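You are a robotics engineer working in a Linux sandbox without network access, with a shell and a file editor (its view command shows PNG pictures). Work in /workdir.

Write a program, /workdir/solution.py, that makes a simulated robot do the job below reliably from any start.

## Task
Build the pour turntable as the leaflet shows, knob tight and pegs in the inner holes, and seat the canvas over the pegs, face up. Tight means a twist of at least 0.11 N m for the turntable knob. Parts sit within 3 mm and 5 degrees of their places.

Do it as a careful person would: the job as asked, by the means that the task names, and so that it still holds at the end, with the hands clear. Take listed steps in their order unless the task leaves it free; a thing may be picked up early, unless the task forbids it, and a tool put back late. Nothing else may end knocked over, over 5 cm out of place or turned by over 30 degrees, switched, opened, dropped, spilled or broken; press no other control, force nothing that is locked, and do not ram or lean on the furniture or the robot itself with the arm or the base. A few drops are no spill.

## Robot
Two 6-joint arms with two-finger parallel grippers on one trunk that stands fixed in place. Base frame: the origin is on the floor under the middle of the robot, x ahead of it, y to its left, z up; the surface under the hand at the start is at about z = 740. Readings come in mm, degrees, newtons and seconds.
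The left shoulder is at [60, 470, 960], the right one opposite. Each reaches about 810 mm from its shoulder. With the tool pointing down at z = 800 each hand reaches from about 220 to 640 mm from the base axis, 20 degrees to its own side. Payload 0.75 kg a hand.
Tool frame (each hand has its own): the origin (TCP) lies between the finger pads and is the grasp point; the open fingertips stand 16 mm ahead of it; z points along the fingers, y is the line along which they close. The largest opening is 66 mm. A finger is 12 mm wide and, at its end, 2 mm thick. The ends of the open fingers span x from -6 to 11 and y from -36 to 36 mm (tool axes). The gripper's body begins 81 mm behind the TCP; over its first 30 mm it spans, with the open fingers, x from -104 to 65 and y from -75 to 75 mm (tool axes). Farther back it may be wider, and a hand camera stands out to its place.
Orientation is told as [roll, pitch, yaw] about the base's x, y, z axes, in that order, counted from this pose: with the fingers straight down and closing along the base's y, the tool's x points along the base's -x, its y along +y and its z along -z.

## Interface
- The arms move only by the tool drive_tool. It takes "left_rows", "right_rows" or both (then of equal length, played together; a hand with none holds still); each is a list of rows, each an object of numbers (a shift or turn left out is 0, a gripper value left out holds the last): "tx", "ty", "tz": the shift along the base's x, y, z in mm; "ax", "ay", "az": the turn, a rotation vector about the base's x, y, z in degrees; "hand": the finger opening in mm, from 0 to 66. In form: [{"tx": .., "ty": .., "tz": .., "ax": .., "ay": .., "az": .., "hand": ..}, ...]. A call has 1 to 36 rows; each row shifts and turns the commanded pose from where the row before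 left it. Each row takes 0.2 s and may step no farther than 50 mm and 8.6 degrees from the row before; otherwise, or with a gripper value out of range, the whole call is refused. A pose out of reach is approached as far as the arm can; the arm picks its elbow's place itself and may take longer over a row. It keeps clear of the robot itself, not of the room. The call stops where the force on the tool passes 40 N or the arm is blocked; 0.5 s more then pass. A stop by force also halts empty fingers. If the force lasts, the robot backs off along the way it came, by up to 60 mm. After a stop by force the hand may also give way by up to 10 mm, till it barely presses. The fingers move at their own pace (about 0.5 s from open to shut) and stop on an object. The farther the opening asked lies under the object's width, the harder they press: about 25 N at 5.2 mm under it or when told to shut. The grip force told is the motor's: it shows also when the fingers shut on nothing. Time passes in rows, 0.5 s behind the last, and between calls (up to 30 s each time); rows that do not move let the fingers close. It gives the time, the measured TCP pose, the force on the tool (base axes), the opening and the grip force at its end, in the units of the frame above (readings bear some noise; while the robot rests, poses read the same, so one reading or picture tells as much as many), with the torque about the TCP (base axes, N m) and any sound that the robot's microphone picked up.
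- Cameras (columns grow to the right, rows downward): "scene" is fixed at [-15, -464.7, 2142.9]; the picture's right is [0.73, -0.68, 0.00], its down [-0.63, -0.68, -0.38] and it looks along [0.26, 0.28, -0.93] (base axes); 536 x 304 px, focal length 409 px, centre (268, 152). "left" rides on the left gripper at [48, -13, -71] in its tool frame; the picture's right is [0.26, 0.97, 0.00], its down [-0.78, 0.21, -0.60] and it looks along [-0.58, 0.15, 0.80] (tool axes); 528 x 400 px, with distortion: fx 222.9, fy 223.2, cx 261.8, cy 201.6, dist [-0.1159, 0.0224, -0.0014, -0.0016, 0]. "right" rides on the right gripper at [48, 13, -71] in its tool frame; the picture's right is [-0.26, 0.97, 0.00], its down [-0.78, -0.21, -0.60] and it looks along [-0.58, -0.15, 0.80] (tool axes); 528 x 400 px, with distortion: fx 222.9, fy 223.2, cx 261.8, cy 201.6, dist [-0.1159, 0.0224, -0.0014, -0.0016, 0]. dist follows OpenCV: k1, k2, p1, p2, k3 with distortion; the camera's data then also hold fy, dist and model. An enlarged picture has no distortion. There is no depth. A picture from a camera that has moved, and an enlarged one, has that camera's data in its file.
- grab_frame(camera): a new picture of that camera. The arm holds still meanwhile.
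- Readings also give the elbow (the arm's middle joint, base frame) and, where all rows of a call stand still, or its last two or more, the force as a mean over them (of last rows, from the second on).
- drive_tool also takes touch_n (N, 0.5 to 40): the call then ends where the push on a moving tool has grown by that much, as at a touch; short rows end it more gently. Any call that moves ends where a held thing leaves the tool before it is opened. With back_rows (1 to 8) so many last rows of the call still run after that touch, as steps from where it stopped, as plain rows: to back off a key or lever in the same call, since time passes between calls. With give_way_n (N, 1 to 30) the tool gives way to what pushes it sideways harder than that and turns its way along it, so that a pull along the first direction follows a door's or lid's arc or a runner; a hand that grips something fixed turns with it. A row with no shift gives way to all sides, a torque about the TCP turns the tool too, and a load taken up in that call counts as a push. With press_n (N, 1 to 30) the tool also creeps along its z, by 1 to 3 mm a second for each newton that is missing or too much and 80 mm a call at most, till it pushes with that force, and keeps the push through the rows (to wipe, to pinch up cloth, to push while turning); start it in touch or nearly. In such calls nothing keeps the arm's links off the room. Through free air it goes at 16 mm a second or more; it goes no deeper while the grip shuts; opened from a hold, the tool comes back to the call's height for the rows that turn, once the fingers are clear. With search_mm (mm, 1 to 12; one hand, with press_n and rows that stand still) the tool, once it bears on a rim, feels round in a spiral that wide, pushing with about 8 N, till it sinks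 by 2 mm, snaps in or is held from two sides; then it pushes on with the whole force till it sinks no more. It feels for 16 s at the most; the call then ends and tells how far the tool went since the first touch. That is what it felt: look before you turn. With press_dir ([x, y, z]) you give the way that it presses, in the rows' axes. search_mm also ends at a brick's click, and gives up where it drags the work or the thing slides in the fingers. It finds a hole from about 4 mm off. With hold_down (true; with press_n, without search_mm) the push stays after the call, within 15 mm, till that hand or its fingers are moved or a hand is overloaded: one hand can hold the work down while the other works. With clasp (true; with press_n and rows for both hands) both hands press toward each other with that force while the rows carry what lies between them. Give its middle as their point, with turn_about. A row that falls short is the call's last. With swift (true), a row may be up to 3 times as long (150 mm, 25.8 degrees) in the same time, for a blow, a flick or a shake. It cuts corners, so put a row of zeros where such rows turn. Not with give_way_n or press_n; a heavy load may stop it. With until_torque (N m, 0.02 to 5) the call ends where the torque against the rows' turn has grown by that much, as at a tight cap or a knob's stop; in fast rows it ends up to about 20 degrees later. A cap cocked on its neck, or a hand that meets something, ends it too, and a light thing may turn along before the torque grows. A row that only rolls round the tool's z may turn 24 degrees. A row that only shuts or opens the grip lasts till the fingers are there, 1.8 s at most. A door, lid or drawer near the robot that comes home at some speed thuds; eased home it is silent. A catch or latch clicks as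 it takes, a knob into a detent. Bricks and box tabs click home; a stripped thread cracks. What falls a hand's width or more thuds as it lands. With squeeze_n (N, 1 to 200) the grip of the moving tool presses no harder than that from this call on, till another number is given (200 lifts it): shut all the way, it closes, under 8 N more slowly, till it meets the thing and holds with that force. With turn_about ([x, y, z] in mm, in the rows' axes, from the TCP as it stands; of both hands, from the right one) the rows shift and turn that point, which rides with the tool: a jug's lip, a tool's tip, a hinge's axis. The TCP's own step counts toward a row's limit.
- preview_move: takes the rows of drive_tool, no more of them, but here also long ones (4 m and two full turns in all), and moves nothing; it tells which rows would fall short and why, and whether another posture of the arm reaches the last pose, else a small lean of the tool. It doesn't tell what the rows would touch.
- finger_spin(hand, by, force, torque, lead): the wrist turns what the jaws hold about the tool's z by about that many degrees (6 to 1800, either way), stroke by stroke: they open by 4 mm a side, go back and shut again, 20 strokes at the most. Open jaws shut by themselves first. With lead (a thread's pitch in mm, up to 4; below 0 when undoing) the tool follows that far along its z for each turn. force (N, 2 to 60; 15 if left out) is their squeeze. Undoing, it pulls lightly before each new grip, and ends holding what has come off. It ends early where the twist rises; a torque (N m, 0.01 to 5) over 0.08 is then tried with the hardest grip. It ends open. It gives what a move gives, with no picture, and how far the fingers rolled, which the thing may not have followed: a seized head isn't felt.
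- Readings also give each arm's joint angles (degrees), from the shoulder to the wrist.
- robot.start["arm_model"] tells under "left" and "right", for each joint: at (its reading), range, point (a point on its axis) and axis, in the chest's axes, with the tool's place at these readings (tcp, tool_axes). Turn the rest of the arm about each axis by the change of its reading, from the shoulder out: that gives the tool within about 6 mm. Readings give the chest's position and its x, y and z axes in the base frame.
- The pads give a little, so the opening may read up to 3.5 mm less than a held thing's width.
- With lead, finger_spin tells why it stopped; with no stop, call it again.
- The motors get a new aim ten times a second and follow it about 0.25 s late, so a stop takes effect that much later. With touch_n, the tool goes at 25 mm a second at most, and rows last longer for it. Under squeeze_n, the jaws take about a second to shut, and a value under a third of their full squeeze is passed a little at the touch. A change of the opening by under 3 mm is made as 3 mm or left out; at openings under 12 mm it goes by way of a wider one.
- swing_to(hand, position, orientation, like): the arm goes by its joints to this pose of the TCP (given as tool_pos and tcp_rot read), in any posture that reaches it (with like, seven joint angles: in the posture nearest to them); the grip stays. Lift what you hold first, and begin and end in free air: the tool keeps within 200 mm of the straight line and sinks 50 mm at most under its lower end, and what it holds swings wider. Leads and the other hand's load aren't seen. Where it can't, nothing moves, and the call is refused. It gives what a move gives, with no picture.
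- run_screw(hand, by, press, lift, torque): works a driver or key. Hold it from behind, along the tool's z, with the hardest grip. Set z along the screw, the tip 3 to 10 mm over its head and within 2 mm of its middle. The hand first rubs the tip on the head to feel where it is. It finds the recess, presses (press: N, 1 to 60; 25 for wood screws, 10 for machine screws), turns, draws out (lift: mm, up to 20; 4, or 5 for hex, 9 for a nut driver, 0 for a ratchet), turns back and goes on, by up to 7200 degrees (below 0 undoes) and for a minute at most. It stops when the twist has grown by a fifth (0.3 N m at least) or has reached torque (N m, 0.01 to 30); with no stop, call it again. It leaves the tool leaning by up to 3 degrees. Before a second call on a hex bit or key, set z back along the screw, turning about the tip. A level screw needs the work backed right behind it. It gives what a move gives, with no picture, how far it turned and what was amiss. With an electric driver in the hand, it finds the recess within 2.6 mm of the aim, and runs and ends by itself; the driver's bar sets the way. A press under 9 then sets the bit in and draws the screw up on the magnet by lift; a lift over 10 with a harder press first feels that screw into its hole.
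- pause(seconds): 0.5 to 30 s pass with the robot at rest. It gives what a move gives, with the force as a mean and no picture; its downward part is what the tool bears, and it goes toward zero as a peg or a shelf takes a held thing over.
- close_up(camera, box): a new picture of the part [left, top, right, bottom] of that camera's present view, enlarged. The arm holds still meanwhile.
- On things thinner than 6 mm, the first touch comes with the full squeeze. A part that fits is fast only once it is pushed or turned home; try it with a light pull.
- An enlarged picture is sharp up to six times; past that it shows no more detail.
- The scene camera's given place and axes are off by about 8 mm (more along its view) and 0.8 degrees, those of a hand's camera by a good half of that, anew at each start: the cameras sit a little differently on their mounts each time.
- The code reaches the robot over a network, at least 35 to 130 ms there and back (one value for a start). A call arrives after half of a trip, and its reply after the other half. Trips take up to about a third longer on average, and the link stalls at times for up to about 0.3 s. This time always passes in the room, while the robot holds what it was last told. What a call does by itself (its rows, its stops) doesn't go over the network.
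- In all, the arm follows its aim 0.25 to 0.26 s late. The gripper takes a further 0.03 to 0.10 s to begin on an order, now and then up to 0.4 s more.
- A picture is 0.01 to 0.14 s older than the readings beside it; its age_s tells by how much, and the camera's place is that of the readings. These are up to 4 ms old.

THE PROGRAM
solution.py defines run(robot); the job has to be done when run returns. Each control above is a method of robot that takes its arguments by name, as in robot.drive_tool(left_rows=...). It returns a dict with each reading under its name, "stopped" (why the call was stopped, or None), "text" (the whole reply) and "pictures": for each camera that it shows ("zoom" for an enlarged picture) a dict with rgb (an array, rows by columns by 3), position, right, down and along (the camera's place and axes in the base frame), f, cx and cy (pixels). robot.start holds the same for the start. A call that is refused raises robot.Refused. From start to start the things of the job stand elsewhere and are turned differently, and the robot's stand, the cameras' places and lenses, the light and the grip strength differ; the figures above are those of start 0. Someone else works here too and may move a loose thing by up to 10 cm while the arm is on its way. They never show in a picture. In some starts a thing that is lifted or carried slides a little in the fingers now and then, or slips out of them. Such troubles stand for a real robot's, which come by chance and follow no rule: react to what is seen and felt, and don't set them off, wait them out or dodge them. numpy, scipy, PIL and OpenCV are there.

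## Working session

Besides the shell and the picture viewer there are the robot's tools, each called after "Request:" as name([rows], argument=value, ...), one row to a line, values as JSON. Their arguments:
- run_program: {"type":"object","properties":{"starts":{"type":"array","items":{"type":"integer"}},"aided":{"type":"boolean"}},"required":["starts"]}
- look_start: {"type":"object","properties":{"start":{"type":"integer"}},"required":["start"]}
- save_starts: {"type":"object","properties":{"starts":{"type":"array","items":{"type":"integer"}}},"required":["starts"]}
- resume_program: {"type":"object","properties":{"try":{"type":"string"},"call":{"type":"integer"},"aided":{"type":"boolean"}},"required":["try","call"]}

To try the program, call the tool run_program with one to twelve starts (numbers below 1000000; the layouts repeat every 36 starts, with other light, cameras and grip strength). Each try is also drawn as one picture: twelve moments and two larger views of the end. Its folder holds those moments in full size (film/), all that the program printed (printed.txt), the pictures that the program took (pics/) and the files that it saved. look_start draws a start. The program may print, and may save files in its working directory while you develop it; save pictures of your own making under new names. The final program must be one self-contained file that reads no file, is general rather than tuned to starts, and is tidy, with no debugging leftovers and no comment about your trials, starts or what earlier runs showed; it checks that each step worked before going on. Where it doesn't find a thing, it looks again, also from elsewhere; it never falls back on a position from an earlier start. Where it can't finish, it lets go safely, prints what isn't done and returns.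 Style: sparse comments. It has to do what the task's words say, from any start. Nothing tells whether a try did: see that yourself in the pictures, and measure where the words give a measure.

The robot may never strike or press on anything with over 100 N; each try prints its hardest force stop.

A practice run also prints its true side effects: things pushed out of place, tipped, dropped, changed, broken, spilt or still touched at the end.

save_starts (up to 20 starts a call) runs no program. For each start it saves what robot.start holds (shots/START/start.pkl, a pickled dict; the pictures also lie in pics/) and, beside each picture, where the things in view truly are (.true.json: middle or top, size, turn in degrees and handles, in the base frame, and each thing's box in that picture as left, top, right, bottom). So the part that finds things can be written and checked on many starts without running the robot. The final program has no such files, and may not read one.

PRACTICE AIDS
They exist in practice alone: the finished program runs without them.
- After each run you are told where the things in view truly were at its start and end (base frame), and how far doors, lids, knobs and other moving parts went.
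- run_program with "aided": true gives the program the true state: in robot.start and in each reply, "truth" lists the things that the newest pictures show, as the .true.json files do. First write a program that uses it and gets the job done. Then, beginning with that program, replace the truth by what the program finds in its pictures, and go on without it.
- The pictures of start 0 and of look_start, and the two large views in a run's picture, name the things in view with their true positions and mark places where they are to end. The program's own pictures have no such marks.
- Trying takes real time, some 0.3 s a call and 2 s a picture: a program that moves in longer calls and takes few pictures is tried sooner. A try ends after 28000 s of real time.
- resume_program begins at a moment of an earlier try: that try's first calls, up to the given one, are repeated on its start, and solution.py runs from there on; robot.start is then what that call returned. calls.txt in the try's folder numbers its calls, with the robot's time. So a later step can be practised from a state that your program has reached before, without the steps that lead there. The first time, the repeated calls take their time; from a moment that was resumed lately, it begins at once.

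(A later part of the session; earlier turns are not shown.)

```bash
cd /workdir && cat src/i_job.py
```

```text
# ---------------------------------------------------------------- building the turntable

# Height of each part's underside on the spindle, and the part that it is lined up with.
STACK = {'bearing': (29, 'base'), 'hub': (40.7, 'base'), 'blue arm': (67.4, 'hub'), 'silver arm': (67.4, 'blue arm'),
         'collar': (79.4, 'base'), 'knob': (101, 'base')}
ROUND = ('bearing', 'collar', 'peg')
STROKE = 145 * DEG
# The twist to be read at the knob: twice what counts as tight, and the wrist's friction on top.
TIGHT = 0.27


def around_hole(x):
    return np.vstack([circle(4.5, 12, 8, x)[0], [(x + dx, y, 12) for dx in (-30, 30) for y in (-10, 10)]])


class Builder(Handler):
    station, tight = np.inf, False

    def prepare(self):
        for arm in self.arms:
            arm.glide([arm.joints(shift(z=max(1020 - arm.pose[2, 3], 0)) @ arm.pose), arm.park], hand=OPEN)
        for arm in self.arms:
            arm.swing(arm.park)
        for _ in range(3):
            if self.look_over():
                break

    def look_over(self):
        """Calibrate both arms and find everything. False if a landmark has been moved meanwhile."""
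        base, canvas = self.part['base'], self.part['canvas']
        self.world.clear()
        self.margin, self.bearings = dict.fromkeys(self.arms, WIDE_BERTH), {}
        self.search([base, canvas])
        before, self.bearings = self.bearings, {}
        self.calibrate(self.right, [(base, 240), (base, 220), (base, 240), (base, 200), (base, 240)])
        self.calibrate(self.left, [(canvas, 300), (canvas, 280), (base, 260), (canvas, 280), (base, 240)])
        self.place_battens()
        self.part['battens'].checked = True
        with contextlib.suppress(Trouble):
            self.search([thing for thing in self.world.things if thing.kind in LOOSE])
        return all(norm(self.bearings.get(thing, 0) - before[thing]) < 0.3 * DEG for thing in (base, canvas) if thing in before)

    def look_near(self, arm, T, thing, sigma, focus=None):
        """Measure a part of the turntable from pose T, or from as near to it as the held thing allows."""
        bodies, views = self.world.bodies(), []
        for dx, dy in itertools.product(range(-90, 91, 30), repeat=2):
            q = arm.joints(shift(dx, dy) @ T)
            if arm.strain(q) < np.inf and self.room(arm, arm.tool(q), bodies, 12, load=arm.load) > 10:
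                views.append((np.hypot(dx, dy) / 100 + 4 * max(0.55 - self.shows(arm, q, thing, focus), 0), q))
        views = [q for cost, q in sorted(views, key=lambda view: view[0])[:2] if cost < 2.1]
        for q in views + [None]:
            if q is not None:
                self.go(arm, q=q)
            elif not self.go_view(arm, thing, 220, focus=focus):
                break
            sight = self.see(arm, thing, sigma, focus=focus)
            if sight:
                level = shift(*sight.pose[:2, 3], thing.pose[2, 3]) @ spin(z=yaw_of(sight.pose))
                mark = Mark(level, np.r_[sigma[:2], spread(0, 60, 60, 0.6)[2:]])
                self.world.add_view(mark, arm, sight.q, sight.seen, sight.info)
                self.world.adjust()
                self.follow(thing, mark.pose)
                top = apply(mark.pose, (0, 0, thing.shape.high[2]))
                return shift(*top[:2], thing.pose[2, 3]) @ spin(z=yaw_of(mark.pose))
        return None

    def find_turntable(self, arm):
        """Look for the base, and for the way in which what is on it is turned."""
        base = self.part['base']
        thing = next((self.part[kind] for kind in ('blue arm', 'hub') if self.is_on(self.part[kind])), base)
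        tried = []
        for attempt in range(4):
            if attempt == 2 or not base.known:
                base.forget()
                self.search([base])
            if self.go_view(arm, thing, 230, unlike=tried):
                tried.append(arm.want)
                widest = 0 if thing is base else 84 if thing.kind != 'hub' and not self.is_on(self.part['silver arm']) else 36
                turns = sorted(range(-widest, widest + 1, 12), key=abs)
                sigma = spread(1, 0.1 if thing is base else 6, 5, 0.6)
                sight = self.see(arm, thing, None, [(thing.pose @ spin(z=a * DEG), sigma) for a in turns], enough=0.6)
                if sight:
                    return self.follow(thing, sight.pose)
        raise Trouble('the turntable could not be made out')

    def follow(self, thing, T):
        """Take over the place and the turn that were measured on a part of the turntable."""
        base, hub = self.part['base'], self.part['hub']
        if thing is not base:
            hub.local = hub.local @ spin(z=wrap(yaw_of(T) - yaw_of(thing.pose)))
        if thing is base or norm(T[:2, 3] - base.pose[:2, 3]) > 1.5:
            base.rest(shift(*T[:2, 3], TABLE) @ spin(z=yaw_of(base.pose)))
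            base.checked = True

    def seats(self, kind):
        """The poses in which a part may sit on the spindle, with their costs."""
        height, support = STACK[kind]
        yaws = {'blue arm': range(0, 360, 90), 'silver arm': (90, 270)}.get(kind, range(0, 360, 15))
        T = shift(*self.part['base'].pose[:2, 3], TABLE + height) @ spin(z=yaw_of(self.part[support].pose))
        return [(0, T @ spin(z=yaw * DEG)) for yaw in yaws]

    def can_slide(self, ways, gone=()):
        """Along which of the ways the base has room, once some things are gone."""
        start, room = self.part['base'].pose[:2, 3], self.free_room([*self.turntable(), *gone])
        return room(start + np.linspace(0, 1, 20)[:, None, None] * ways).min(0) >= min(88, room(start) - 2)

    def base_spot(self):
        """Where the base should stand so that both arms reach it, and the loose things in its way there."""
        base, shoulders = self.part['base'], [arm.shoulder[:2] for arm in self.arms]
        loose = [thing for thing in self.world.standing() if thing.kind in LOOSE and thing.mark]
        start = base.pose[:2, 3]
        spots = np.array([start, *itertools.product(range(280, 600, 8), range(-330, 100, 8))])
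        way = spots - start
        cost = ((np.maximum(norm(spots - shoulders[1]) - 530, 0) / 22) ** 2 + norm(way) / 100 + (norm(way) > 0)
                + (np.maximum(norm(spots - shoulders[0]) - 660, 0) / 50) ** 2 + (np.maximum(360 - spots[:, 0], 0) / 30) ** 2)
        cost += 100 * ~self.can_slide(way, loose)
        for kind, wanted in (('canvas', 180), ('leaflet', 135)):
            if self.part[kind].mark:
                P = apply(inv(self.part[kind].pose), np.c_[spots, np.full(len(spots), self.part[kind].pose[2, 3] + 5)])
                cost += (np.maximum(wanted - self.part[kind].shape.solids[0].distance(P), 0) / 20) ** 2
        blocked = []
        for thing in loose:
            P = apply(thing.pose, thing.shape.cloud)[:, None, :2] - start
            along = np.clip((P * way).sum(2) / (norm(way) ** 2 + 1e-9), 0, 1)
            blocked.append((norm(P - along[..., None] * way).min(0) < np.minimum(95, norm(P).min() - 2)))
            cost += 1.5 * blocked[-1] + 0.5 * (norm(P - way).min(0) < 125)
        k = cost.argmin()
        return spots[k], [thing for thing, hit in zip(loose, blocked) if hit[k]]

    def check_base(self):
        base = self.part['base']
        if not base.checked and self.is_on(self.part['hub']):
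            self.find_turntable(self.right)
        elif not base.checked:
            self.inspect(base)

    def slide_base(self, way):
        """Slide the base, which is too heavy to lift, along a way or a good part of it. False if there is no hold."""
        base = self.part['base']
        base.grip = [GRIPS['base'], *(grip for kind, grip in HANDLES.items() if self.is_on(self.part[kind]))][-1]
        goals = [(8 * (1 - share), shift(*way * share) @ base.pose) for share in (1, 0.7, 0.4)]
        hold = self.plan(base, goals, self.arms, 0, limit=40)
        if hold is None:
            return False
        self.take(base, hold)
        self.tight = False  # if it is dragged by the knob, that may turn
        arm, way = hold.arm, hold.goal[:2, 3] - base.pose[:2, 3]
        for leg in (way + FLEX * unit(way), -FLEX * unit(way)):
            arm.straight(shift(*leg) @ arm.tool(arm.want), 6)
        base.rest(self.resting(base, base.pose))
        self.release(arm, hold.opening, stand_off(base))
        return True

    def place_base(self):
        """Bring the base to where the knob and the canvas can be put on."""
        base = self.part['base']
        for _ in range(10):
            self.check_base()
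            start, (spot, blockers) = base.pose[:2, 3], self.base_spot()
            if norm(spot - start) < 12:
                self.station = start
            if norm(self.station - start) < 15:
                return
            if blockers:
                self.move_aside(blockers[0], self.arms if blockers[0].kind == 'peg' else [self.right], (start, spot))
            elif not self.slide_base(spot - start):
                self.station = start
                return
        self.station = base.pose[:2, 3]
        raise Trouble('the base could not be brought within reach')

    def make_room(self, thing):
        """Slide the base away from a thing that cannot be reached beside it. False if that would not help."""
        table, start = self.turntable(), self.part['base'].pose[:2, 3]
        if self.is_perched(thing, thing.pose) or self.grip_cost(thing, table, []) > 20:
            return False
        ways = np.vstack([circle(length, 0, 12)[0][:, :2] for length in (45, 85, 130)])
        reach = np.min([norm(start + ways - arm.shoulder[:2]) for arm in self.arms], axis=0)
        ways = ways[self.can_slide(ways) & (reach < 640)]
        costs = [norm(way) / 30 + self.grip_cost(thing, table, [(part.shape, shift(*way) @ part.pose) for part in table])
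                 for way in ways]
        if min(costs, default=np.inf) > 25 or not self.slide_base(ways[np.argmin(costs)]):
            return False
        self.check_base()
        return True

    def lay_ready(self):
        """Fetch the knob into the right hand's reach, and other things out from where the cross of arms will be."""
        knob, collar, parts = self.part['knob'], self.part['collar'], [self.part[kind] for kind in STACK]
        with contextlib.suppress(Trouble):
            if knob.known and self.plan(knob, self.seats('knob'), [self.right], 35) is None:
                self.move_aside(knob, [self.right])
        for thing in [collar, knob] + self.pegs:
            centre = shift(*self.part['base'].pose[:2, 3], TABLE)
            if thing.known and norm(thing.middle - centre[:3, 3]) < 190:
                crosses = [[(SHAPES[kind], centre @ shift(z=STACK[kind][0]) @ spin(z=(yaw + 90 * (kind == 'blue arm')) * DEG))
                            for kind in ('hub', 'blue arm', 'silver arm', 'knob')] for yaw in (0, 30, 60)]
                if np.median([self.grip_cost(thing, parts, cross) for cross in crosses]) > 10:
                    with contextlib.suppress(Trouble):
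                        self.move_aside(thing, self.arms if thing.kind == 'peg' else [self.right])

    def turn_table(self, angle):
        """Turn the cross of arms by the end of one of them."""
        centre, best = self.part['base'].pose[:3, 3], (np.inf,)
        turned = lambda a: shift(*centre) @ spin(z=a) @ shift(*-centre)
        bars = [bar for bar in (self.part['blue arm'], self.part['silver arm']) if self.is_on(bar)]
        riders = [thing for thing in self.world.things if thing in bars or thing.holder in bars]
        bodies, pegs = self.world.bodies(riders), self.world.bodies(set(self.world.things) - set(riders) | set(bars))
        for bar, end, x, lean, arm in itertools.product(bars, (0, np.pi), (122, 58), (0, 15, 30), self.arms):
            for flip in (0, np.pi):
                R = facing(yaw_of(bar.pose) + end + flip, lean * np.cos(flip) * DEG)
                T = pinch(R, apply(bar.pose @ spin(z=end), (x, 0, 7)), bar.pose[2, 3])
                cost = max(self.effort(arm, turned(angle * t) @ T, bodies, 44, 50, 0) for t in (0, 0.33, 0.67, 1))
                roll = arm.joints(turned(angle) @ T)[5] - arm.joints(T)[5]
                if cost < best[0] and abs(roll) < np.pi and self.room(arm, T, pegs, 9, 20) > 4:
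                    best = (cost, arm, T)
        if best[0] > 50:
            raise Trouble('the turntable cannot be turned')
        _, arm, T = best
        self.go(arm, T @ shift(z=-55), width=44)
        arm.straight(T @ shift(z=-30), 5)
        if arm.creep(T, PINCH, T[:3, 2], pace=3) < 3 and arm.fingers(14) > 16.5:
            start = arm.tool(arm.want)
            arm.play([arm.joints(turned(a) @ start) for a in np.linspace(0, angle, int(abs(angle) / (2.5 * DEG)) + 2)[1:]])
            self.part['hub'].local = self.part['hub'].local @ spin(z=wrap(yaw_of(arm.pose) - yaw_of(T)))
        self.release(arm, 44, 55)
        self.find_turntable(arm)

    @staticmethod
    def is_on(thing):
        return isinstance(thing.holder, Thing)

    def best_turn(self, plan, angles):
        """The Hold that a plan gives, and the turn of the cross that it needs first."""
        hub, best = self.part['hub'], (np.inf, None, 0)
        start = hub.local
        for angle in angles if self.is_on(self.part['blue arm']) else (0,):
            extra = (angle != 0) * 3 + abs(angle) / 90
            if extra + 3 < best[0]:
                hub.local = start if angle == 0 else start @ spin(z=angle * DEG)
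                hold = plan()
                if hold and hold.cost + extra < best[0]:
                    best = (hold.cost + extra, hold, angle * DEG)
        hub.local = start
        return best[1:]

    def fetch(self, thing, goals, arms, rise):
        """Pick a thing up so that it can be put at one of the goals; make room or shift it if there is no such hold."""
        angles = (0, 30, -30, 60, -60, 90, -90) + (135, -135, 180) * (thing.kind == 'peg')
        for _ in range(8):
            if not thing.checked:
                self.inspect(thing)
            lane = (self.part['base'].pose[:2, 3], self.station)
            perched = self.is_perched(thing, thing.pose)
            hold, angle = self.best_turn(lambda: self.plan(thing, goals(), arms, rise), (0,) if perched else angles)
            if hold and not angle:
                self.pick(thing, hold)
                return hold
            if hold is None:
                hold, angle = self.best_turn(lambda: self.aside_plan(thing, arms, lane), (0, 25, -25, 45))
            if angle:
                self.turn_table(np.clip(angle, -np.pi / 2, np.pi / 2))
            elif hold or not self.make_room(thing):
                self.move_aside(thing, arms, lane)
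                self.place_base()
        raise Trouble(f'there is no way to bring the {thing.kind} to its place')

    def fit_on(self, hold, support, entry, focus=None, enough=3.0):
        """Line the held thing up with a part of the turntable and lower it to its goal, which is returned."""
        arm, thing, relative = hold.arm, hold.arm.held, inv(support.pose) @ hold.goal
        over = lambda goal: shift(z=entry + 25) @ goal @ inv(thing.local)
        sigma = spread(0.3, 0.1, 1.5, 0.5) if support.kind == 'base' else spread(1, 4, 1.5, 0.5)
        for _ in range(4):
            found = self.look_near(arm, over(support.pose @ relative), support, sigma, focus)
            if found is None:
                self.find_turntable(arm)
                continue
            goal = found @ relative
            self.go(arm, over(goal))
            self.see_held(arm)
            height = self.sink(arm, goal, entry, 5, enough)
            seating = thing.kind == 'peg' and height < enough
            for force in (14, 21) if seating else ():
                arm.press(thing.local[:3, 3], force)
                self.check_grip(arm)
                height = thing.pose[2, 3] - goal[2, 3]
                if height < 0.5:
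                    break
            arm.ease()
            if seating or 'arm' in thing.kind and height < enough:  # these can give way in the fingers
                self.see_held(arm, needed=False)
                height = max(height, thing.pose[2, 3] - goal[2, 3] - 1.5) + 10 * (tilt_of(thing.pose) > 9 * DEG)
            if height < 3:
                return goal
            arm.straight(over(shift(*(thing.pose - goal)[:2, 3]) @ goal), 5)
            self.see_held(arm)
        raise Trouble(f'the {thing.kind} does not go into its place')

    def fell_at(self, thing, place):
        return thing.mark is not None and norm(thing.pose[:2, 3] - place[:2]) < 12

    def confirm(self, arm, thing):
        """See a part that should now be on the turntable, from elsewhere too if need be."""
        tried, sigma = [], spread(4 if thing.kind == 'peg' else 1.5, 0.1 if thing.kind in ROUND else 2, 2.5, 2.5)
        for again in (False, True, True):
            if again and self.go_view(arm, thing, 190, unlike=tried):
                tried.append(arm.want)
            if sight := self.see(arm, thing, sigma):
                return sight
        thing.forget()
        raise Trouble(f'the {thing.kind} is not on the turntable')

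    def stack(self, kind):
        thing, base, arm, (seat, support) = self.part[kind], self.part['base'], self.right, STACK[kind]
        holder = self.part['hub'] if 'arm' in kind else base
        self.place_base()
        if self.fell_at(thing, base.pose[:3, 3]):
            goal = thing.pose
            self.go_view(arm, thing, 220)
        else:
            hold = self.fetch(thing, lambda: self.seats(kind), self.arms, TIP_TOP - seat + 25)
            arm, goal = hold.arm, self.fit_on(hold, self.part[support], TIP_TOP - seat)
        thing.fix(holder, inv(holder.pose) @ shift(*base.pose[:2, 3], TABLE + seat) @ spin(z=yaw_of(goal)))
        thing.checked = True
        if arm.held:
            self.release(arm, arm.opening, TIP_TOP - seat + 20)
        seen = self.confirm(arm, thing).pose
        if seen[2, 3] - TABLE - seat > 4 or tilt_of(seen) > 5 * DEG:
            thing.local = inv(holder.pose) @ seen
            raise Trouble(f'the {kind} has not gone all the way down')

    def start_knob(self):
        """Set the knob on the spindle and give it most of a turn."""
        knob, base, arm = self.part['knob'], self.part['base'], self.right
        hold = self.fetch(knob, lambda: self.seats('knob'), [arm], 35)
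        goal = min((T for _, T in self.seats('knob')), key=lambda T: abs(arm.joints(T @ inv(knob.local))[5] + 135 * DEG))
        goal = self.fit_on(hold._replace(goal=goal), base, 0)
        start = arm.tool(arm.want) @ knob.local
        helix = [shift(z=-a / 360) @ start @ spin(z=-a * DEG) for a in range(8, 273, 8)]
        arm.play([arm.joints(T @ inv(knob.local)) for T in helix], level=True)
        knob.fix(base, shift(z=goal[2, 3] - TABLE))
        arm.held = None
        arm.fingers(46)

    def twist(self, arm):
        """Turn the gripped knob through one stroke, in small steps once it resists. True if it is tight."""
        while not arm.roll(STROKE, until_torque=0.12):
            if 'torque' not in arm.stopped:
                raise Trouble(f'the hand was stopped at the knob: {arm.stopped}')
            slack = 0
            while slack < 8 and arm.want[5] < HIGH[5]:
                arm.roll(arm.want[5] + 1.5 * DEG)
                if arm.torque[2] > TIGHT:
                    return True
                slack += arm.torque[2] < 0.14
            if arm.want[5] > STROKE - 10 * DEG:
                break
        return False

    def tighten(self):
        knob, base, arm = self.part['knob'], self.part['base'], self.right
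        self.place_base()
        if self.fell_at(knob, base.pose[:3, 3]):
            knob.fix(base, shift(z=STACK['knob'][0]))
        if not self.is_on(knob):
            self.start_knob()
        over = lambda: pose(facing(yaw_of(arm.pose) + np.pi), knob.pose[:3, 3] + 14 * UP)
        if norm(arm.pose[:3, 3] - over()[:3, 3]) > 20:
            self.go(arm, q=np.r_[arm.joints(shift(z=40) @ over())[:5], -STROKE], width=46)
        for _ in range(12):
            arm.roll(-STROKE)
            sight = self.see(arm, knob, spread(0.7, 0.1, 1.5, 1.5))
            if sight is None or tilt_of(sight.pose) > 4 * DEG:
                self.release(arm, 50, 50)
                knob.forget()
                raise Trouble('the knob has not taken the thread')
            self.follow(base, sight.pose)
            knob.local = shift(z=sight.pose[2, 3] - TABLE)
            arm.creep(over(), PINCH * UP)
            arm.settle(over(), PINCH * UP)
            self.tight = 29 < arm.fingers(0) < 36 and self.twist(arm)
            arm.fingers(46)
            if self.tight:
                self.release(arm, 46, 50)
                if knob.local[2, 3] > 97:
                    raise Trouble('the knob jams before it is down on the collar')
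                return self.find_turntable(arm)
        raise Trouble('the knob does not get tight')

    def free_holes(self):
        holes = [(self.part[kind], x) for kind in ('blue arm', 'silver arm') for x in (-INNER_HOLE, INNER_HOLE)]
        return [(bar, x) for bar, x in holes if not any(peg.holder is bar and peg.local[0, 3] * x > 0 for peg in self.pegs)]

    def set_peg(self, peg):
        place = lambda hole: apply(hole[0].pose, (hole[1], 0, 0))
        hole = next((hole for hole in self.free_holes() if self.fell_at(peg, place(hole))), None)
        if hole:
            arm = min(self.arms, key=lambda arm: norm(place(hole) - arm.shoulder))
            self.go_view(arm, peg, 200)
        else:
            goals = lambda: [(0, bar.pose @ shift(x, 0, 12 - STEM) @ spin(z=yaw * DEG))
                             for bar, x in self.free_holes() for yaw in range(0, 360, 20)]
            hold = self.fetch(peg, goals, self.arms, 35)
            arm, hole = hold.arm, min(self.free_holes(), key=lambda hole: norm(place(hole) - hold.goal[:3, 3]))
            self.fit_on(hold, hole[0], STEM, around_hole(hole[1]), 6)
        peg.fix(hole[0], shift(hole[1], 0, 12 - STEM))
        if arm.held:
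            self.release(arm, arm.opening, 50)
        self.press_home(arm, peg)

    def press_home(self, arm, peg):
        """Measure a peg against the arm that it is in, and press it again while it stands proud or askew."""
        bar, local = peg.holder, peg.local
        for force, askew in ((20, 4), (28, 4.3), (None, 4.6)):
            sight = self.confirm(arm, peg)
            below = self.see(arm, bar, spread(1, 3, 1.5, 0.6), focus=around_hole(local[0, 3]))
            if below:
                self.follow(bar, below.pose)
            off, info = gap((below or bar).pose @ local, sight.pose)[3:], sight.info[3:, 3:]
            proud = info[2] @ off / info[2, 2] if below else off[2] - 2
            if proud < 2.2 and tilt_of(sight.pose) < askew * DEG:
                return
            holds = self.holds(peg, self.arms)
            if force is None or not holds:
                raise Trouble('a peg does not go home')
            arm = holds[0].arm
            self.take(peg, holds[0])
            arm.press(peg.local[:3, 3], force)
            arm.ease()
            peg.fix(bar, local)
            self.release(arm, arm.opening, 50)

    def set_pegs(self):
        """Set the pegs one by one; one that gives trouble waits until the others are in."""
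        for peg in [peg for peg in self.pegs if self.is_on(peg) and peg.doubtful]:
            arm = min(self.arms, key=lambda arm: norm(peg.middle - arm.shoulder))
            self.go_view(arm, peg, 190)
            self.press_home(arm, peg)
            peg.doubtful = False
        while loose := [peg for peg in self.pegs if not self.is_on(peg)]:
            peg = min(loose, key=lambda peg: (peg.doubtful, not peg.known, peg.known and -peg.pose[1, 3]))
            self.place_base()
            peg.doubtful = True
            self.set_peg(peg)
            peg.doubtful = False
```

```bash
cd /workdir && sed -n 440,490p runs/070_start206/calls.txt | cut -c1-220; ls runs/070_start206/pics | grep png | awk -F_ '$1>=485 && $1<=560' | tr '\n' ' '
```

```text
440 529.2 s close_up
441 530.4 s drive_tool
442 531.9 s drive_tool
443 532.7 s drive_tool
444 533.5 s drive_tool
445 534.2 s drive_tool
446 535.0 s drive_tool
447 535.7 s drive_tool
448 536.5 s drive_tool
449 537.3 s drive_tool
450 538.1 s drive_tool
451 538.9 s drive_tool
452 539.8 s drive_tool
453 541.2 s drive_tool
454 542.8 s drive_tool
455 542.8 s close_up
456 550.3 s drive_tool
457 550.3 s close_up
458 552.0 s drive_tool
459 552.1 s close_up
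460 553.0 s drive_tool
461 553.7 s drive_tool
462 554.5 s drive_tool
463 555.3 s drive_tool
464 556.0 s drive_tool
465 556.8 s drive_tool
466 557.5 s drive_tool
467 564.9 s drive_tool
468 565.9 s drive_tool
469 573.4 s drive_tool
470 573.5 s close_up
471 574.6 s drive_tool
472 576.7 s drive_tool
473 582.1 s drive_tool
474 582.9 s swing_to
475 582.9 s close_up
476 583.0 s close_up
477 583.0 s close_up
478 583.1 s close_up
479 587.0 s drive_tool
480 592.9 s drive_tool
481 593.0 s close_up
482 593.1 s close_up
483 610.6 s drive_tool
484 611.4 s swing_to
485 611.5 s close_up
486 611.5 s close_up
487 611.6 s close_up
488 611.6 s close_up
489 618.0 s drive_tool
490 618.1 s close_up
497_zoom.png 500_zoom.png 502_zoom.png 513_zoom.png 519_zoom.png 520_zoom.png 521_zoom.png 522_zoom.png 525_zoom.png 526_zoom.png 529_zoom.png 530_zoom.png 531_zoom.png 532_zoom.png 535_zoom.png 537_zoom.png 538_zoom.png 540_zoom.png 541_zoom.png 544_zoom.png 545_zoom.png 546_zoom.png 547_zoom.png 549_zoom.png 551_zoom.png 553_zoom.png 555_zoom.png 
```

```bash
cd /workdir && ls runs/070_start201/film runs/070_start206/film; ls runs/070_start201/pics | grep png | tail -60 | tr '\n' ' '; cat dev/mont.py
```

```text
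runs/070_start201/film:
00_0s.png
01_46s.png
02_86s.png
03_138s.png
04_204s.png
05_282s.png
06_448s.png
07_621s.png
08_819s.png
09_962s.png
10_1123s.png
11_1275s.png

runs/070_start206/film:
00_0s.png
01_46s.png
02_85s.png
03_120s.png
04_177s.png
05_246s.png
06_338s.png
07_466s.png
08_667s.png
09_787s.png
10_937s.png
11_1098s.png
439_zoom.png 456_zoom.png 467_zoom.png 477_zoom.png 486_zoom.png 491_zoom.png 497_zoom.png 503_zoom.png 528_zoom.png 531_zoom.png 534_zoom.png 550_zoom.png 552_zoom.png 554_zoom.png 591_zoom.png 594_zoom.png 595_zoom.png 644_zoom.png 645_zoom.png 651_zoom.png 652_zoom.png 654_zoom.png 670_zoom.png 672_zoom.png 688_zoom.png 691_zoom.png 710_zoom.png 711_zoom.png 714_zoom.png 716_zoom.png 717_zoom.png 761_zoom.png 762_zoom.png 765_zoom.png 766_zoom.png 769_zoom.png 785_zoom.png 787_zoom.png 789_zoom.png 822_zoom.png 825_zoom.png 826_zoom.png 829_zoom.png 832_zoom.png 847_zoom.png 849_zoom.png 851_zoom.png 885_zoom.png 888_zoom.png 889_zoom.png 894_zoom.png 899_zoom.png 901_zoom.png 921_zoom.png 922_zoom.png 924_zoom.png 930_zoom.png 938_zoom.png 946_zoom.png 950_zoom.png import sys
from PIL import Image, ImageDraw
def mont(files, out, cols=2, scale=1.0, rot=0):
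    ims=[Image.open(f).convert('RGB') for f in files]
    if rot: ims=[i.rotate(rot,expand=True) for i in ims]
    ims=[i.resize((int(i.width*scale),int(i.height*scale)),Image.LANCZOS) for i in ims]
    w=max(i.width for i in ims); h=max(i.height for i in ims)
    rows=(len(ims)+cols-1)//cols
    M=Image.new('RGB',(w*cols,h*rows))
    d=ImageDraw.Draw(M)
    for k,i in enumerate(ims):
        M.paste(i,((k%cols)*w,(k//cols)*h))
        d.text(((k%cols)*w+3,(k//cols)*h+3),'/'.join(files[k].split('/')[-3::2])[-32:],fill=(255,255,0))
    M.save(out)
if __name__=='__main__':
    out=sys.argv[1]; cols=int(sys.argv[2]); scale=float(sys.argv[3]); 
    mont(sys.argv[4:],out,cols,scale)
```

```bash
cd /workdir && P=runs/070_start206/pics && python3 dev/mont.py dev/m206.png 3 0.9 $P/497_zoom.png $P/500_zoom.png $P/502_zoom.png $P/513_zoom.png $P/525_zoom.png $P/526_zoom.png && P=runs/070_start201/pics && python3 dev/mont.py dev/m201.png 4 0.7 $P/{644,645,651,652,654,710,711,714,716,717,761,762,765,766,769,822,825,826,829,832}_zoom.png
```

```text
(no output)
```

View /workdir/dev/m206.png

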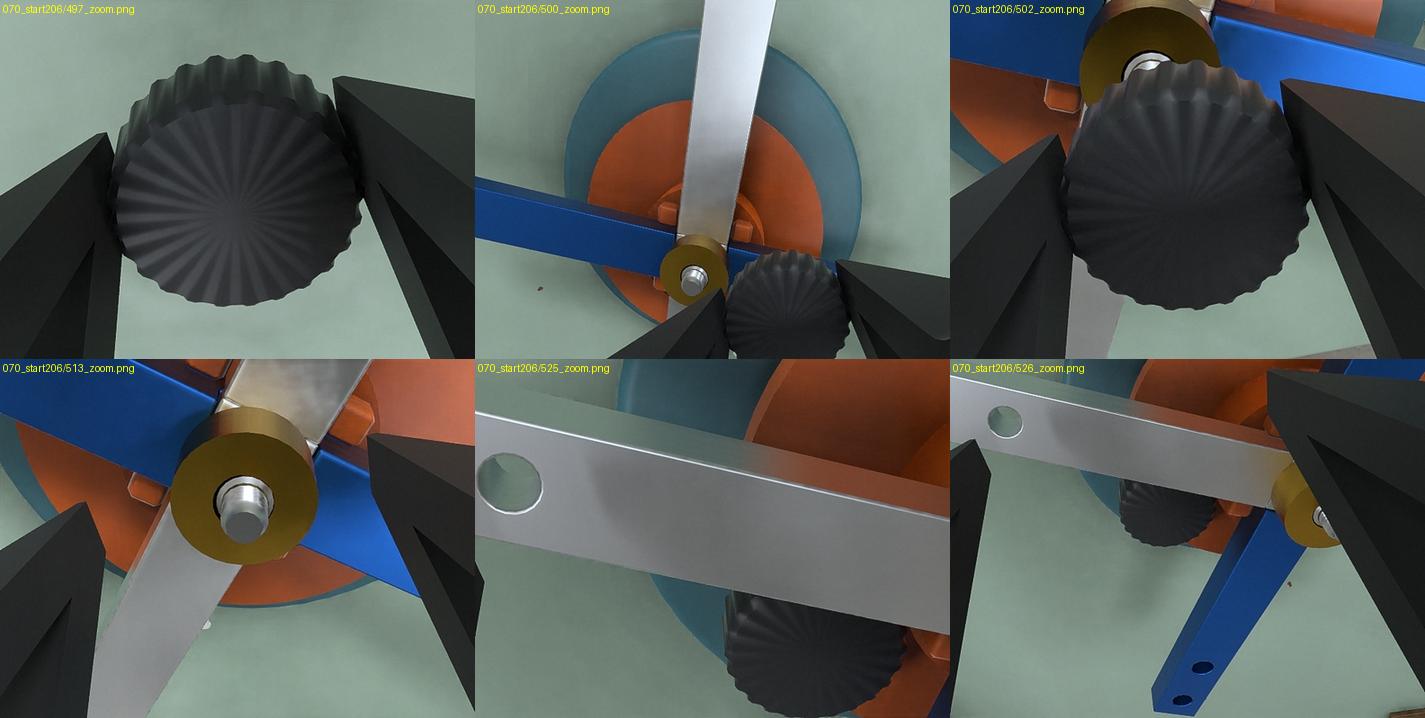

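View /workdir/dev/m201.png

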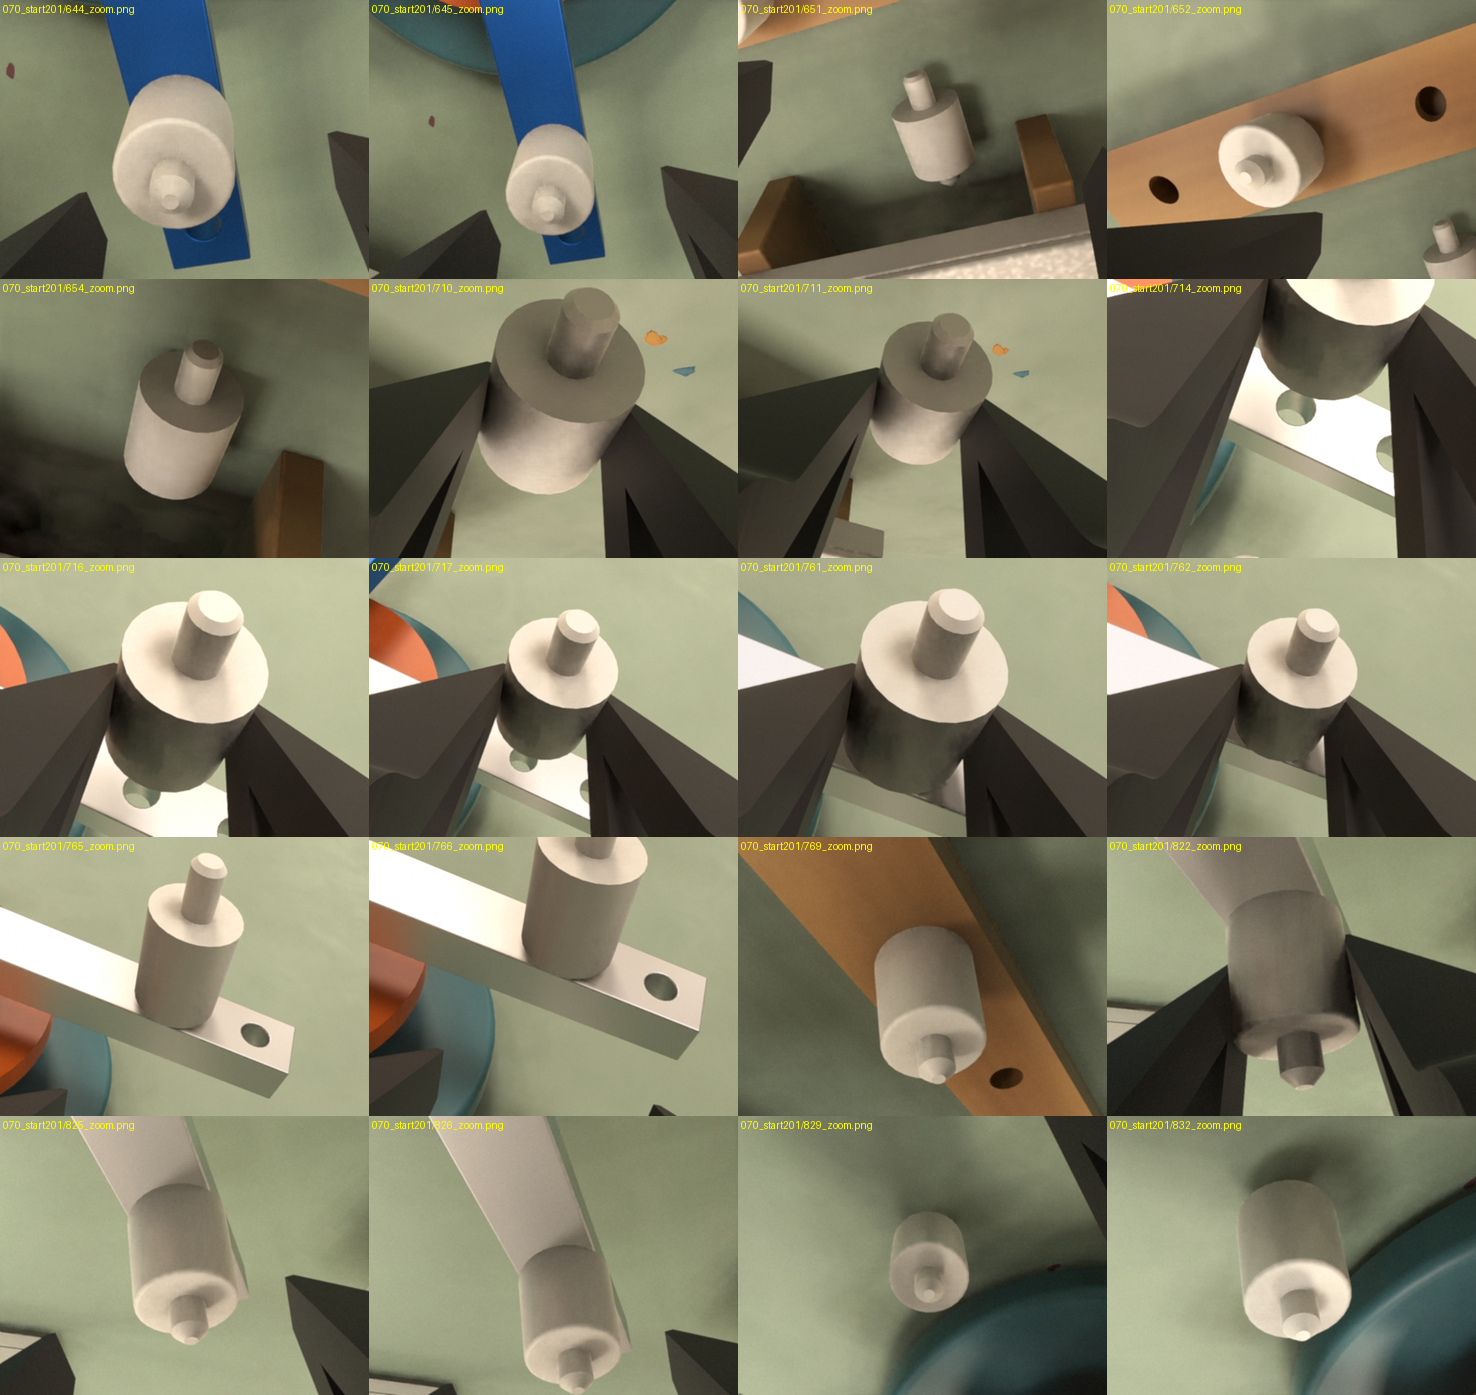

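```bash
cd /workdir && cat src/h_handle.py
```

```text
# ---------------------------------------------------------------- taking and placing

Hold = collections.namedtuple('Hold', 'cost arm tool width opening goal')
PINCH = np.array([PAD, 0, 8])
# The length of a push, and how far the hand falls behind when it pushes or drags.
SHOVE, FLEX = 40.0, 12.0
# How far off the middle of its battens the canvas still lies safely.
OVERHANG = 36.0
LEANS = (-60, -50, -42, -34, -26, -18, -9, 0, 12, 25, 40, 48)


def pinch(R, spot, floor):
    """The tool's pose with the spot deep between the pads and the fingertips no lower than the floor."""
    lowest = min((R @ (x - PAD, y, 0))[2] for x in (-0.5, 9.5) for y in (-12, 12))
    depth = np.clip((spot[2] + lowest - floor) / -R[2, 2], 1, 14)
    return pose(R, spot - R @ (PAD, 0, 16 - depth))


def stand_off(thing):
    """How far back along its axis the tool waits before it goes for the thing."""
    return 32 + (22 if is_lying(thing.pose) else thing.shape.high[2] - thing.grip[1])


def upright_grasps(thing, rough):
    """Costs, tool poses and widths for pinching a thing. Rough ones only do for shifting it about."""
    T, (height, floor, width) = thing.pose, thing.grip
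    if 'arm' in thing.kind:
        places, cants = ((-30, 30, -70, 70), (0, -10, 10)) if rough else ((-30, 30), (0,))
        for x, flip, lean, cant in itertools.product(places, (0, np.pi), LEANS, cants):
            unseen = x * np.cos(flip) > 0
            cost = (lean / 35) ** 2 + (cant / 12) ** 2 + (abs(x) > 50) * 2 + unseen * 1.5
            yield cost, T @ pinch(facing(flip, lean * DEG, cant * DEG), np.array([x, 0, height]), floor), width
    else:
        on_axis = thing.kind == 'knob' and not rough
        for yaw, lean in itertools.product(range(0, 360, 15), (0,) if on_axis else LEANS):
            tool = T @ pinch(facing(yaw * DEG - yaw_of(T), lean * DEG), height * UP, floor)
            yield (lean / 30) ** 2, tool @ shift(x=(PAD - 1.5) * on_axis), width


def lying_grasps(thing, rough):
    T, yaw, (height, _, width) = thing.pose, top_toward(thing.pose), thing.grip
    under = thing.middle[2] - thing.shape.high[1]
    for flip, lean in itertools.product((0, np.pi), LEANS):
        across = facing(yaw + np.pi / 2 + flip, lean * DEG)
        if 'arm' in thing.kind:
            for x in (-33, 33) * rough:
                yield (lean / 25) ** 2, pinch(across, thing.middle + x * T[:3, 0] + 6 * UP, under + x * T[2, 0] + 11), 12
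            continue
        for along, cant in itertools.product((0, -9, 4) if rough and thing.kind == 'peg' else (0,), (0, -6, 6, -12, 12)):
            R, spot = facing(yaw + flip, lean * DEG, cant * DEG), apply(T, (0, 0, height + along))
            yield (lean / 60) ** 2 + abs(cant) / 6 + abs(along) / 9, pinch(R, spot, max(under + 2, spot[2] - 8)), width
        if rough:
            yield 3 + (lean / 40) ** 2, pinch(across, thing.middle, under + 2), thing.shape.high[2]


class Handler(Worker):
    def turntable(self):
        base = self.part['base']
        return [thing for thing in self.world.things if thing is base or thing.rides_on(base)]

    def effort(self, arm, T, bodies, opening, back, rise):
        """What it costs to work at a pose, which the tool nears along its axis and from above."""
        poses = [T, T @ shift(z=-back), shift(z=rise) @ T]
        cost = 0.0
        for P in poses:
            cost = max(cost, arm.strain(arm.joints(P)))
            if cost == np.inf:
                return cost
        points, room = arm.cloud(opening)
        P = np.vstack([apply(P, points) for P in poses + [T @ shift(z=-back / 2), shift(z=rise / 2) @ T]])
        gaps = clearances(bodies, P, np.tile(room, 5), 15)
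        if gaps.min() < 1.5 or (apply(T, points)[:, 2] - room).min() < TABLE + 0.5:
            return np.inf
        looks_up = (T @ arm.mount)[2, 2] > 0
        return cost + (((15 - gaps) / 6) ** 2).sum() + 5 * looks_up

    @staticmethod
    def comes_free(thing, way, bodies):
        """Whether a thing can be lifted out along that way without meeting anything above it."""
        P = apply(thing.pose, thing.shape.cloud)
        gaps = [clearances(bodies, P + rise * way, np.zeros(len(P)), 12).min() for rise in (0, 15, 30, 45, 60)]
        return min(gaps) >= min(gaps[0] - 4, 10 if way[2] == 1 else 5)

    def holds(self, thing, arms, rough=False, bodies=None):
        """The ways in which a thing can be taken from where it is, best first."""
        bodies, found = bodies or self.world.bodies([thing]), []
        lying = is_lying(thing.pose)
        if not lying and thing.holder is None and thing.kind != 'base' and not self.comes_free(thing, UP, bodies):
            return []
        for (cost, T, width), arm in itertools.product((lying_grasps if lying else upright_grasps)(thing, rough), arms):
            cost += sum(4 for old in thing.bad_holds if old.arm is arm and norm(gap(old.tool, T) * (50, 50, 50, 1, 1, 1)) < 15)
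            for gap_, extra in ((9, 0), (5, 1.5)):
                opening = min(width + 2 * gap_, OPEN)
                effort = self.effort(arm, T, bodies, opening, stand_off(thing), 0 if lying else 45)
                if effort < np.inf and (not lying or self.comes_free(thing, -T[:3, 2], bodies)):
                    found.append(Hold(cost + extra + effort, arm, T, width, opening, None))
                if effort < 2 or arm.strain(arm.joints(T)) == np.inf:
                    break
        return sorted(found, key=lambda hold: hold.cost)

    def grip_cost(self, thing, skip, extra):
        """What the best hold of a thing would cost without some things, and with extra shapes at their poses."""
        bodies = self.world.bodies([thing, *skip]) + [(inv(T), T[:3, 3], shape) for shape, T in extra]
        return min((hold.cost for hold in self.holds(thing, self.arms, True, bodies)), default=np.inf)

    def plan(self, thing, goals, arms, rise, rough=False, limit=14):
        """The best Hold that also lets the thing be put at one of the goals, which come with their costs."""
        bodies = self.world.bodies([thing] + [other for other in self.world.things if other.rides_on(thing)])
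        best = Hold(limit, *[None] * 5)
        goals = sorted(goals, key=lambda goal: goal[0])
        places = np.array([T for _, T in goals]).reshape(-1, 4, 4)
        for hold in self.holds(thing, arms, rough):
            relative = inv(thing.pose) @ hold.tool
            wrists = (places @ relative @ (0, 0, -HAND, 1))[:, :3]
            for cost, goal in itertools.compress(goals, norm(wrists - hold.arm.shoulder) < 600):
                if hold.cost + cost >= best.cost:
                    break
                cost += hold.cost + self.effort(hold.arm, goal @ relative, bodies, hold.opening, 45, rise)
                if cost < best.cost:
                    best = hold._replace(cost=cost, goal=goal)
        return best if best.arm else None

    def approach(self, thing, hold, back):
        """Stop short of a thing and look once more. Gives the tool's pose at the thing as it is then."""
        arm, start = hold.arm, thing.pose
        self.go(arm, hold.tool @ shift(z=-back), width=OPEN)
        if thing.holder is None:
            sight = self.see(arm, thing, None, self.guesses(thing, 2))
            if sight is None:
                thing.checked = False
                raise Trouble(f'the {thing.kind} is no longer where it was')
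            self.learn(arm, thing, sight, anew=True)
        return thing.pose @ inv(start) @ hold.tool

    def take(self, thing, hold):
        """Go down to a thing and shut the fingers on it."""
        arm, T = hold.arm, self.approach(thing, hold, stand_off(thing))
        arm.fingers(hold.opening)
        arm.straight(T @ shift(z=-22), 5)
        if arm.creep(T, PINCH, T[:3, 2]) > 5.5:
            arm.straight(T @ shift(z=-stand_off(thing)))
            thing.checked = False
            thing.bad_holds.append(hold)
            raise Trouble(f'the hand did not get down to the {thing.kind}')
        arm.ease()
        width = arm.fingers(0)
        local = inv(arm.pose) @ thing.pose
        local = shift(y=-apply(inv(arm.pose) @ T, PINCH)[1]) @ local
        if not -5 < width - hold.width < 2:
            self.release(arm, hold.opening, stand_off(thing))
            thing.checked = False
            thing.bad_holds.append(hold)
            raise Trouble(f'the fingers did not get hold of the {thing.kind}')
        thing.fix(arm, local)
        thing.handled, thing.leads = True, []
        arm.held, arm.grip, arm.opening, arm.source = thing, width, hold.opening, arm.pose

    def pick(self, thing, hold):
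        """Take a thing and lift it clear."""
        arm = hold.arm
        self.take(thing, hold)
        near_spindle = norm(thing.pose[:2, 3] - self.part['base'].pose[:2, 3]) < 20
        rise = max(45, (TABLE + TIP_TOP + 15 - thing.pose[2, 3]) * near_spindle)
        way = -hold.tool[:3, 2] if is_lying(thing.pose) else UP
        for length, pace in ((12, 4), (rise - 12, 8)):
            arm.straight(shift(*length * way) @ arm.tool(arm.want), pace)
            self.check_grip(arm)
        self.see_held(arm)

    def see_held(self, arm, needed=True):
        """Measure how the thing lies in the fingers."""
        self.check_grip(arm)
        thing, sigma = arm.held, np.array([0.7 * DEG, 2.5 * DEG, 1 * DEG, 1, 0.3, 1])
        swings = np.radians([0, 12, -12, 24, -24, 36, -36])
        swung = [arm.pose @ shift(*PINCH) @ spin(y=a) @ shift(*-PINCH) @ thing.local for a in swings]
        sight = self.see(arm, thing, sigma, enough=0.78) or self.see(arm, thing, None, [(T, 2.5 * sigma) for T in swung])
        if sight:
            thing.local = inv(arm.pose) @ sight.pose
        elif needed:
            raise Trouble(f'the {thing.kind} cannot be made out in the fingers')

    def release(self, arm, opening, back):
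        """Open the fingers and draw back along the tool's axis."""
        arm.held = None
        arm.fingers(opening)
        arm.straight(arm.tool(arm.want) @ shift(z=-back), 7)

    def sink(self, arm, goal, entry=0.0, push=4.0, enough=3.0):
        """Lower the held thing until it is borne, and rub it off any rim. Gives its height over the goal then."""
        local, point = arm.held.local, arm.held.local[:3, 3]
        for _ in range(5):
            height = arm.creep(shift(z=-3) @ goal @ inv(local), point, push=push, guided=entry + 2) - 3
            self.check_grip(arm)
            if not enough < height < entry + 4 or not arm.rub(point, (2.5, 3, 3.5, 4, 4.5, 5, 5, 5)):
                break
            goal = shift(*-arm.miss(goal @ inv(local), point)[3:5]) @ goal
            entry = min(entry, height)
        return height

    def set_down(self, arm, goal):
        """Put what the hand holds on the table."""
        thing = arm.held
        self.go(arm, shift(z=25) @ goal @ inv(thing.local))
        self.see_held(arm, needed=False)
        self.sink(arm, goal, push=2.5, enough=np.inf)
        thing.rest(self.resting(thing, thing.pose))
        self.release(arm, arm.opening, stand_off(thing))

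    def free_room(self, skip, lane=None):
        """A lookup of the distance from points on the table to its edges, to all that stands on it and to a lane."""
        free = cv2.erode(self.table_top.astype(np.uint8), np.ones((9, 9)))
        cells = lambda P: np.round((np.asarray(P)[..., :2] - CORNER) / CELL).astype(np.int32)[..., ::-1]
        for thing in self.world.standing(skip):
            for solid in thing.shape.solids:
                cv2.fillConvexPoly(free, cv2.convexHull(cells(apply(thing.pose, solid.corners))), 0)
        if lane is not None:
            start, end = (tuple(cells(p).tolist()) for p in lane)
            cv2.line(free, start, end, 0, int(170 / CELL))
            cv2.circle(free, end, int(125 / CELL), 0, -1)
        room = cv2.distanceTransform(np.pad(free, 1), cv2.DIST_L2, 5)[1:-1, 1:-1] * CELL
        return lambda P: room[tuple(np.moveaxis(np.clip(cells(P)[..., ::-1], 0, np.array(MAP_SIZE) - 1), -1, 0))]

    def free_spots(self, thing, arms, lane=None):
        """Poses on the table where the thing is in nobody's way and handy for one of the arms, with their costs."""
        base, here = self.part['base'].pose[:2, 3], thing.middle[:2]
        room, found = self.free_room([thing], lane or (base, base)), []
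        lying, bar = is_lying(thing.pose), 'arm' in thing.kind
        for xy in itertools.product(range(230, 640, 22), range(-680, 560, 22)):
            reach = np.array([norm(xy - arm.shoulder[:2]) for arm in arms])
            cost = ((np.maximum(reach - 500, 0) / 60) ** 2 + (np.maximum(300 - reach, 0) / 40) ** 2).min() + norm(here - xy) / 400
            if cost > 10 or room(xy) < 25:
                continue
            for yaw in np.arange(0, 360, 30) * DEG:
                T = shift(*xy, TABLE) @ spin(z=yaw)
                gap_ = room(apply(T, thing.shape.cloud)).min() if bar else room(xy) - thing.shape.high[0]
                crowded = (max((100 if lying else 45) - gap_, 0) / (30 if lying else 15)) ** 2
                if gap_ < 14:
                    continue
                if lying and bar:  # set on an edge, it falls flat
                    found += [(cost + crowded, shift(z=7.1) @ T @ spin(x=way * 45 * DEG)) for way in (-1, 1)]
                elif lying:
                    tools = [pose(facing(yaw + flip, 42 * DEG * np.cos(flip)), (*xy, TABLE + 15)) for flip in (0, np.pi)]
                    later = min(arm.strain(arm.joints(tool)) for arm in arms for tool in tools)
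                    found += [(cost + crowded + later + 2, laid(thing, xy, yaw))] + [(cost + crowded, T)] * (thing.kind != 'peg')
                else:
                    found.append((cost + crowded, T))
        spots = []
        for cost, T in sorted(found, key=lambda spot: spot[0]):
            if len(spots) < 400 and cost < 20 and not (
                    spots and (np.abs(np.array([old for _, old in spots]) - T) < (0.3, 0.3, 0.3, 40)).all((1, 2)).any()):
                spots.append((cost, T))
        return spots

    def aside_plan(self, thing, arms, lane=None):
        return self.plan(thing, self.free_spots(thing, arms, lane), self.arms, 45, True, 30)

    def shove(self, thing, heading, length):
        """The best Hold for pushing a thing that far with two fingertips. Its cost is infinite if the way is blocked."""
        way, middle, P = turn((0, 0, heading))[:, 0], thing.middle, apply(thing.pose, thing.shape.cloud)
        support = [self.part['battens']] * (thing.kind == 'canvas')
        bodies, others, beside = (self.world.bodies(skip) for skip in ([], [thing], [thing, *support]))
        level, width, move = TABLE + CANVAS_REST * len(support), min(thing.shape.high[0], 40), shift(*length * way)
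        behind = np.r_[(middle - way * ((middle - P) @ way).max())[:2], level + 7]
        gaps = [clearances(beside, P + t * length * way, np.zeros(len(P)), 12).min() for t in (0, 0.3, 0.6, 1)]
        pushes = [Hold(np.inf, *[None] * 5)]
        if min(gaps) >= min(gaps[0], 8):
            for flip, lean, back, arm in itertools.product((0, 168, 180, 192), range(-40, 41, 8), range(11, 27, 3), self.arms):
                T = pinch(facing(heading + flip * DEG, lean * DEG), behind - back * way, level + 4)
                cost = self.effort(arm, T, bodies, width, 45, 0) + self.effort(arm, move @ T, others, width, 45, 0)
                pushes.append(Hold(cost + (lean / 35) ** 2 + (back / 20) ** 2, arm, T, width, width, move @ thing.pose))
        return min(pushes, key=lambda push: push.cost)

    def push_plan(self, thing):
        """A Hold for pushing a thing to where it can be gripped."""
        others, best = self.world.bodies([thing]), Hold(40, *[None] * 5)
        for heading in (90, 270) if 'arm' in thing.kind else range(0, 360, 30):
            push = self.shove(thing, yaw_of(thing.pose) + heading * DEG, SHOVE)
            if push.cost < best.cost and self.free_room([thing])(push.goal[:3, 3]) > 10:
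                moved = Thing(thing.kind)
                moved.rest(push.goal)
                too_far = max(min(norm(moved.middle - arm.shoulder) for arm in self.arms) - 670, 0) / 3
                cost = push.cost + min((hold.cost for hold in self.holds(moved, self.arms, True, others)), default=25 + too_far)
                best = min(best, push._replace(cost=cost), key=lambda push: push.cost)
        return best if best.arm else None

    def canvas_push(self, overhang):
        """A Hold for pushing the canvas across its battens until it lies so far to the left of their middle."""
        way = self.part['battens'].middle[1] + overhang - self.part['canvas'].middle[1]
        push = self.shove(self.part['canvas'], np.sign(way) * np.pi / 2, abs(way))
        return push if abs(way) > 8 and push.cost < 30 else None

    def uncover_plan(self, thing):
        """A Hold for pushing the canvas away from a thing that cannot be reached beside it."""
        canvas, skip = self.part['canvas'], [self.part['canvas'], *self.turntable()]
        if not canvas.mark or self.grip_cost(thing, skip, []) > 20:
            return None
        self.inspect(canvas)
        push = self.canvas_push(OVERHANG * np.sign(canvas.middle[1] - thing.middle[1]))
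        return push if push and self.grip_cost(thing, skip, [(canvas.shape, push.goal)]) < 25 else None

    def push(self, thing, hold):
        arm, start = hold.arm, thing.pose
        T = self.approach(thing, hold, 45)
        way = hold.goal[:3, 3] - start[:3, 3]
        arm.fingers(hold.opening)
        if arm.creep(T, PINCH, T[:3, 2]) < 3:
            arm.straight(shift(*way + FLEX * unit(way)) @ arm.tool(arm.want), 4)
            thing.rest(shift(*way) @ thing.pose)
            arm.straight(shift(*-FLEX * unit(way)) @ arm.tool(arm.want))
        arm.straight(arm.tool(arm.want) @ shift(z=-45))
        thing.checked = False

    def move_aside(self, thing, arms, lane=None):
        """Bring a thing to a free spot that is handy for one of the arms, or at least out of a tight corner."""
        if not thing.checked:
            self.inspect(thing)
        if hold := self.aside_plan(thing, arms, lane):
            self.pick(thing, hold)
            self.set_down(hold.arm, hold.goal)
        elif hold := self.push_plan(thing):
            self.push(thing, hold)
        elif thing.cornered and (hold := self.uncover_plan(thing)):
            self.push(self.part['canvas'], hold)
            self.inspect(self.part['canvas'])
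        else:
            thing.cornered = True  # what else can be done comes first, and may free it
            thing.forget()
            raise Trouble(f'the {thing.kind} cannot be reached')
```

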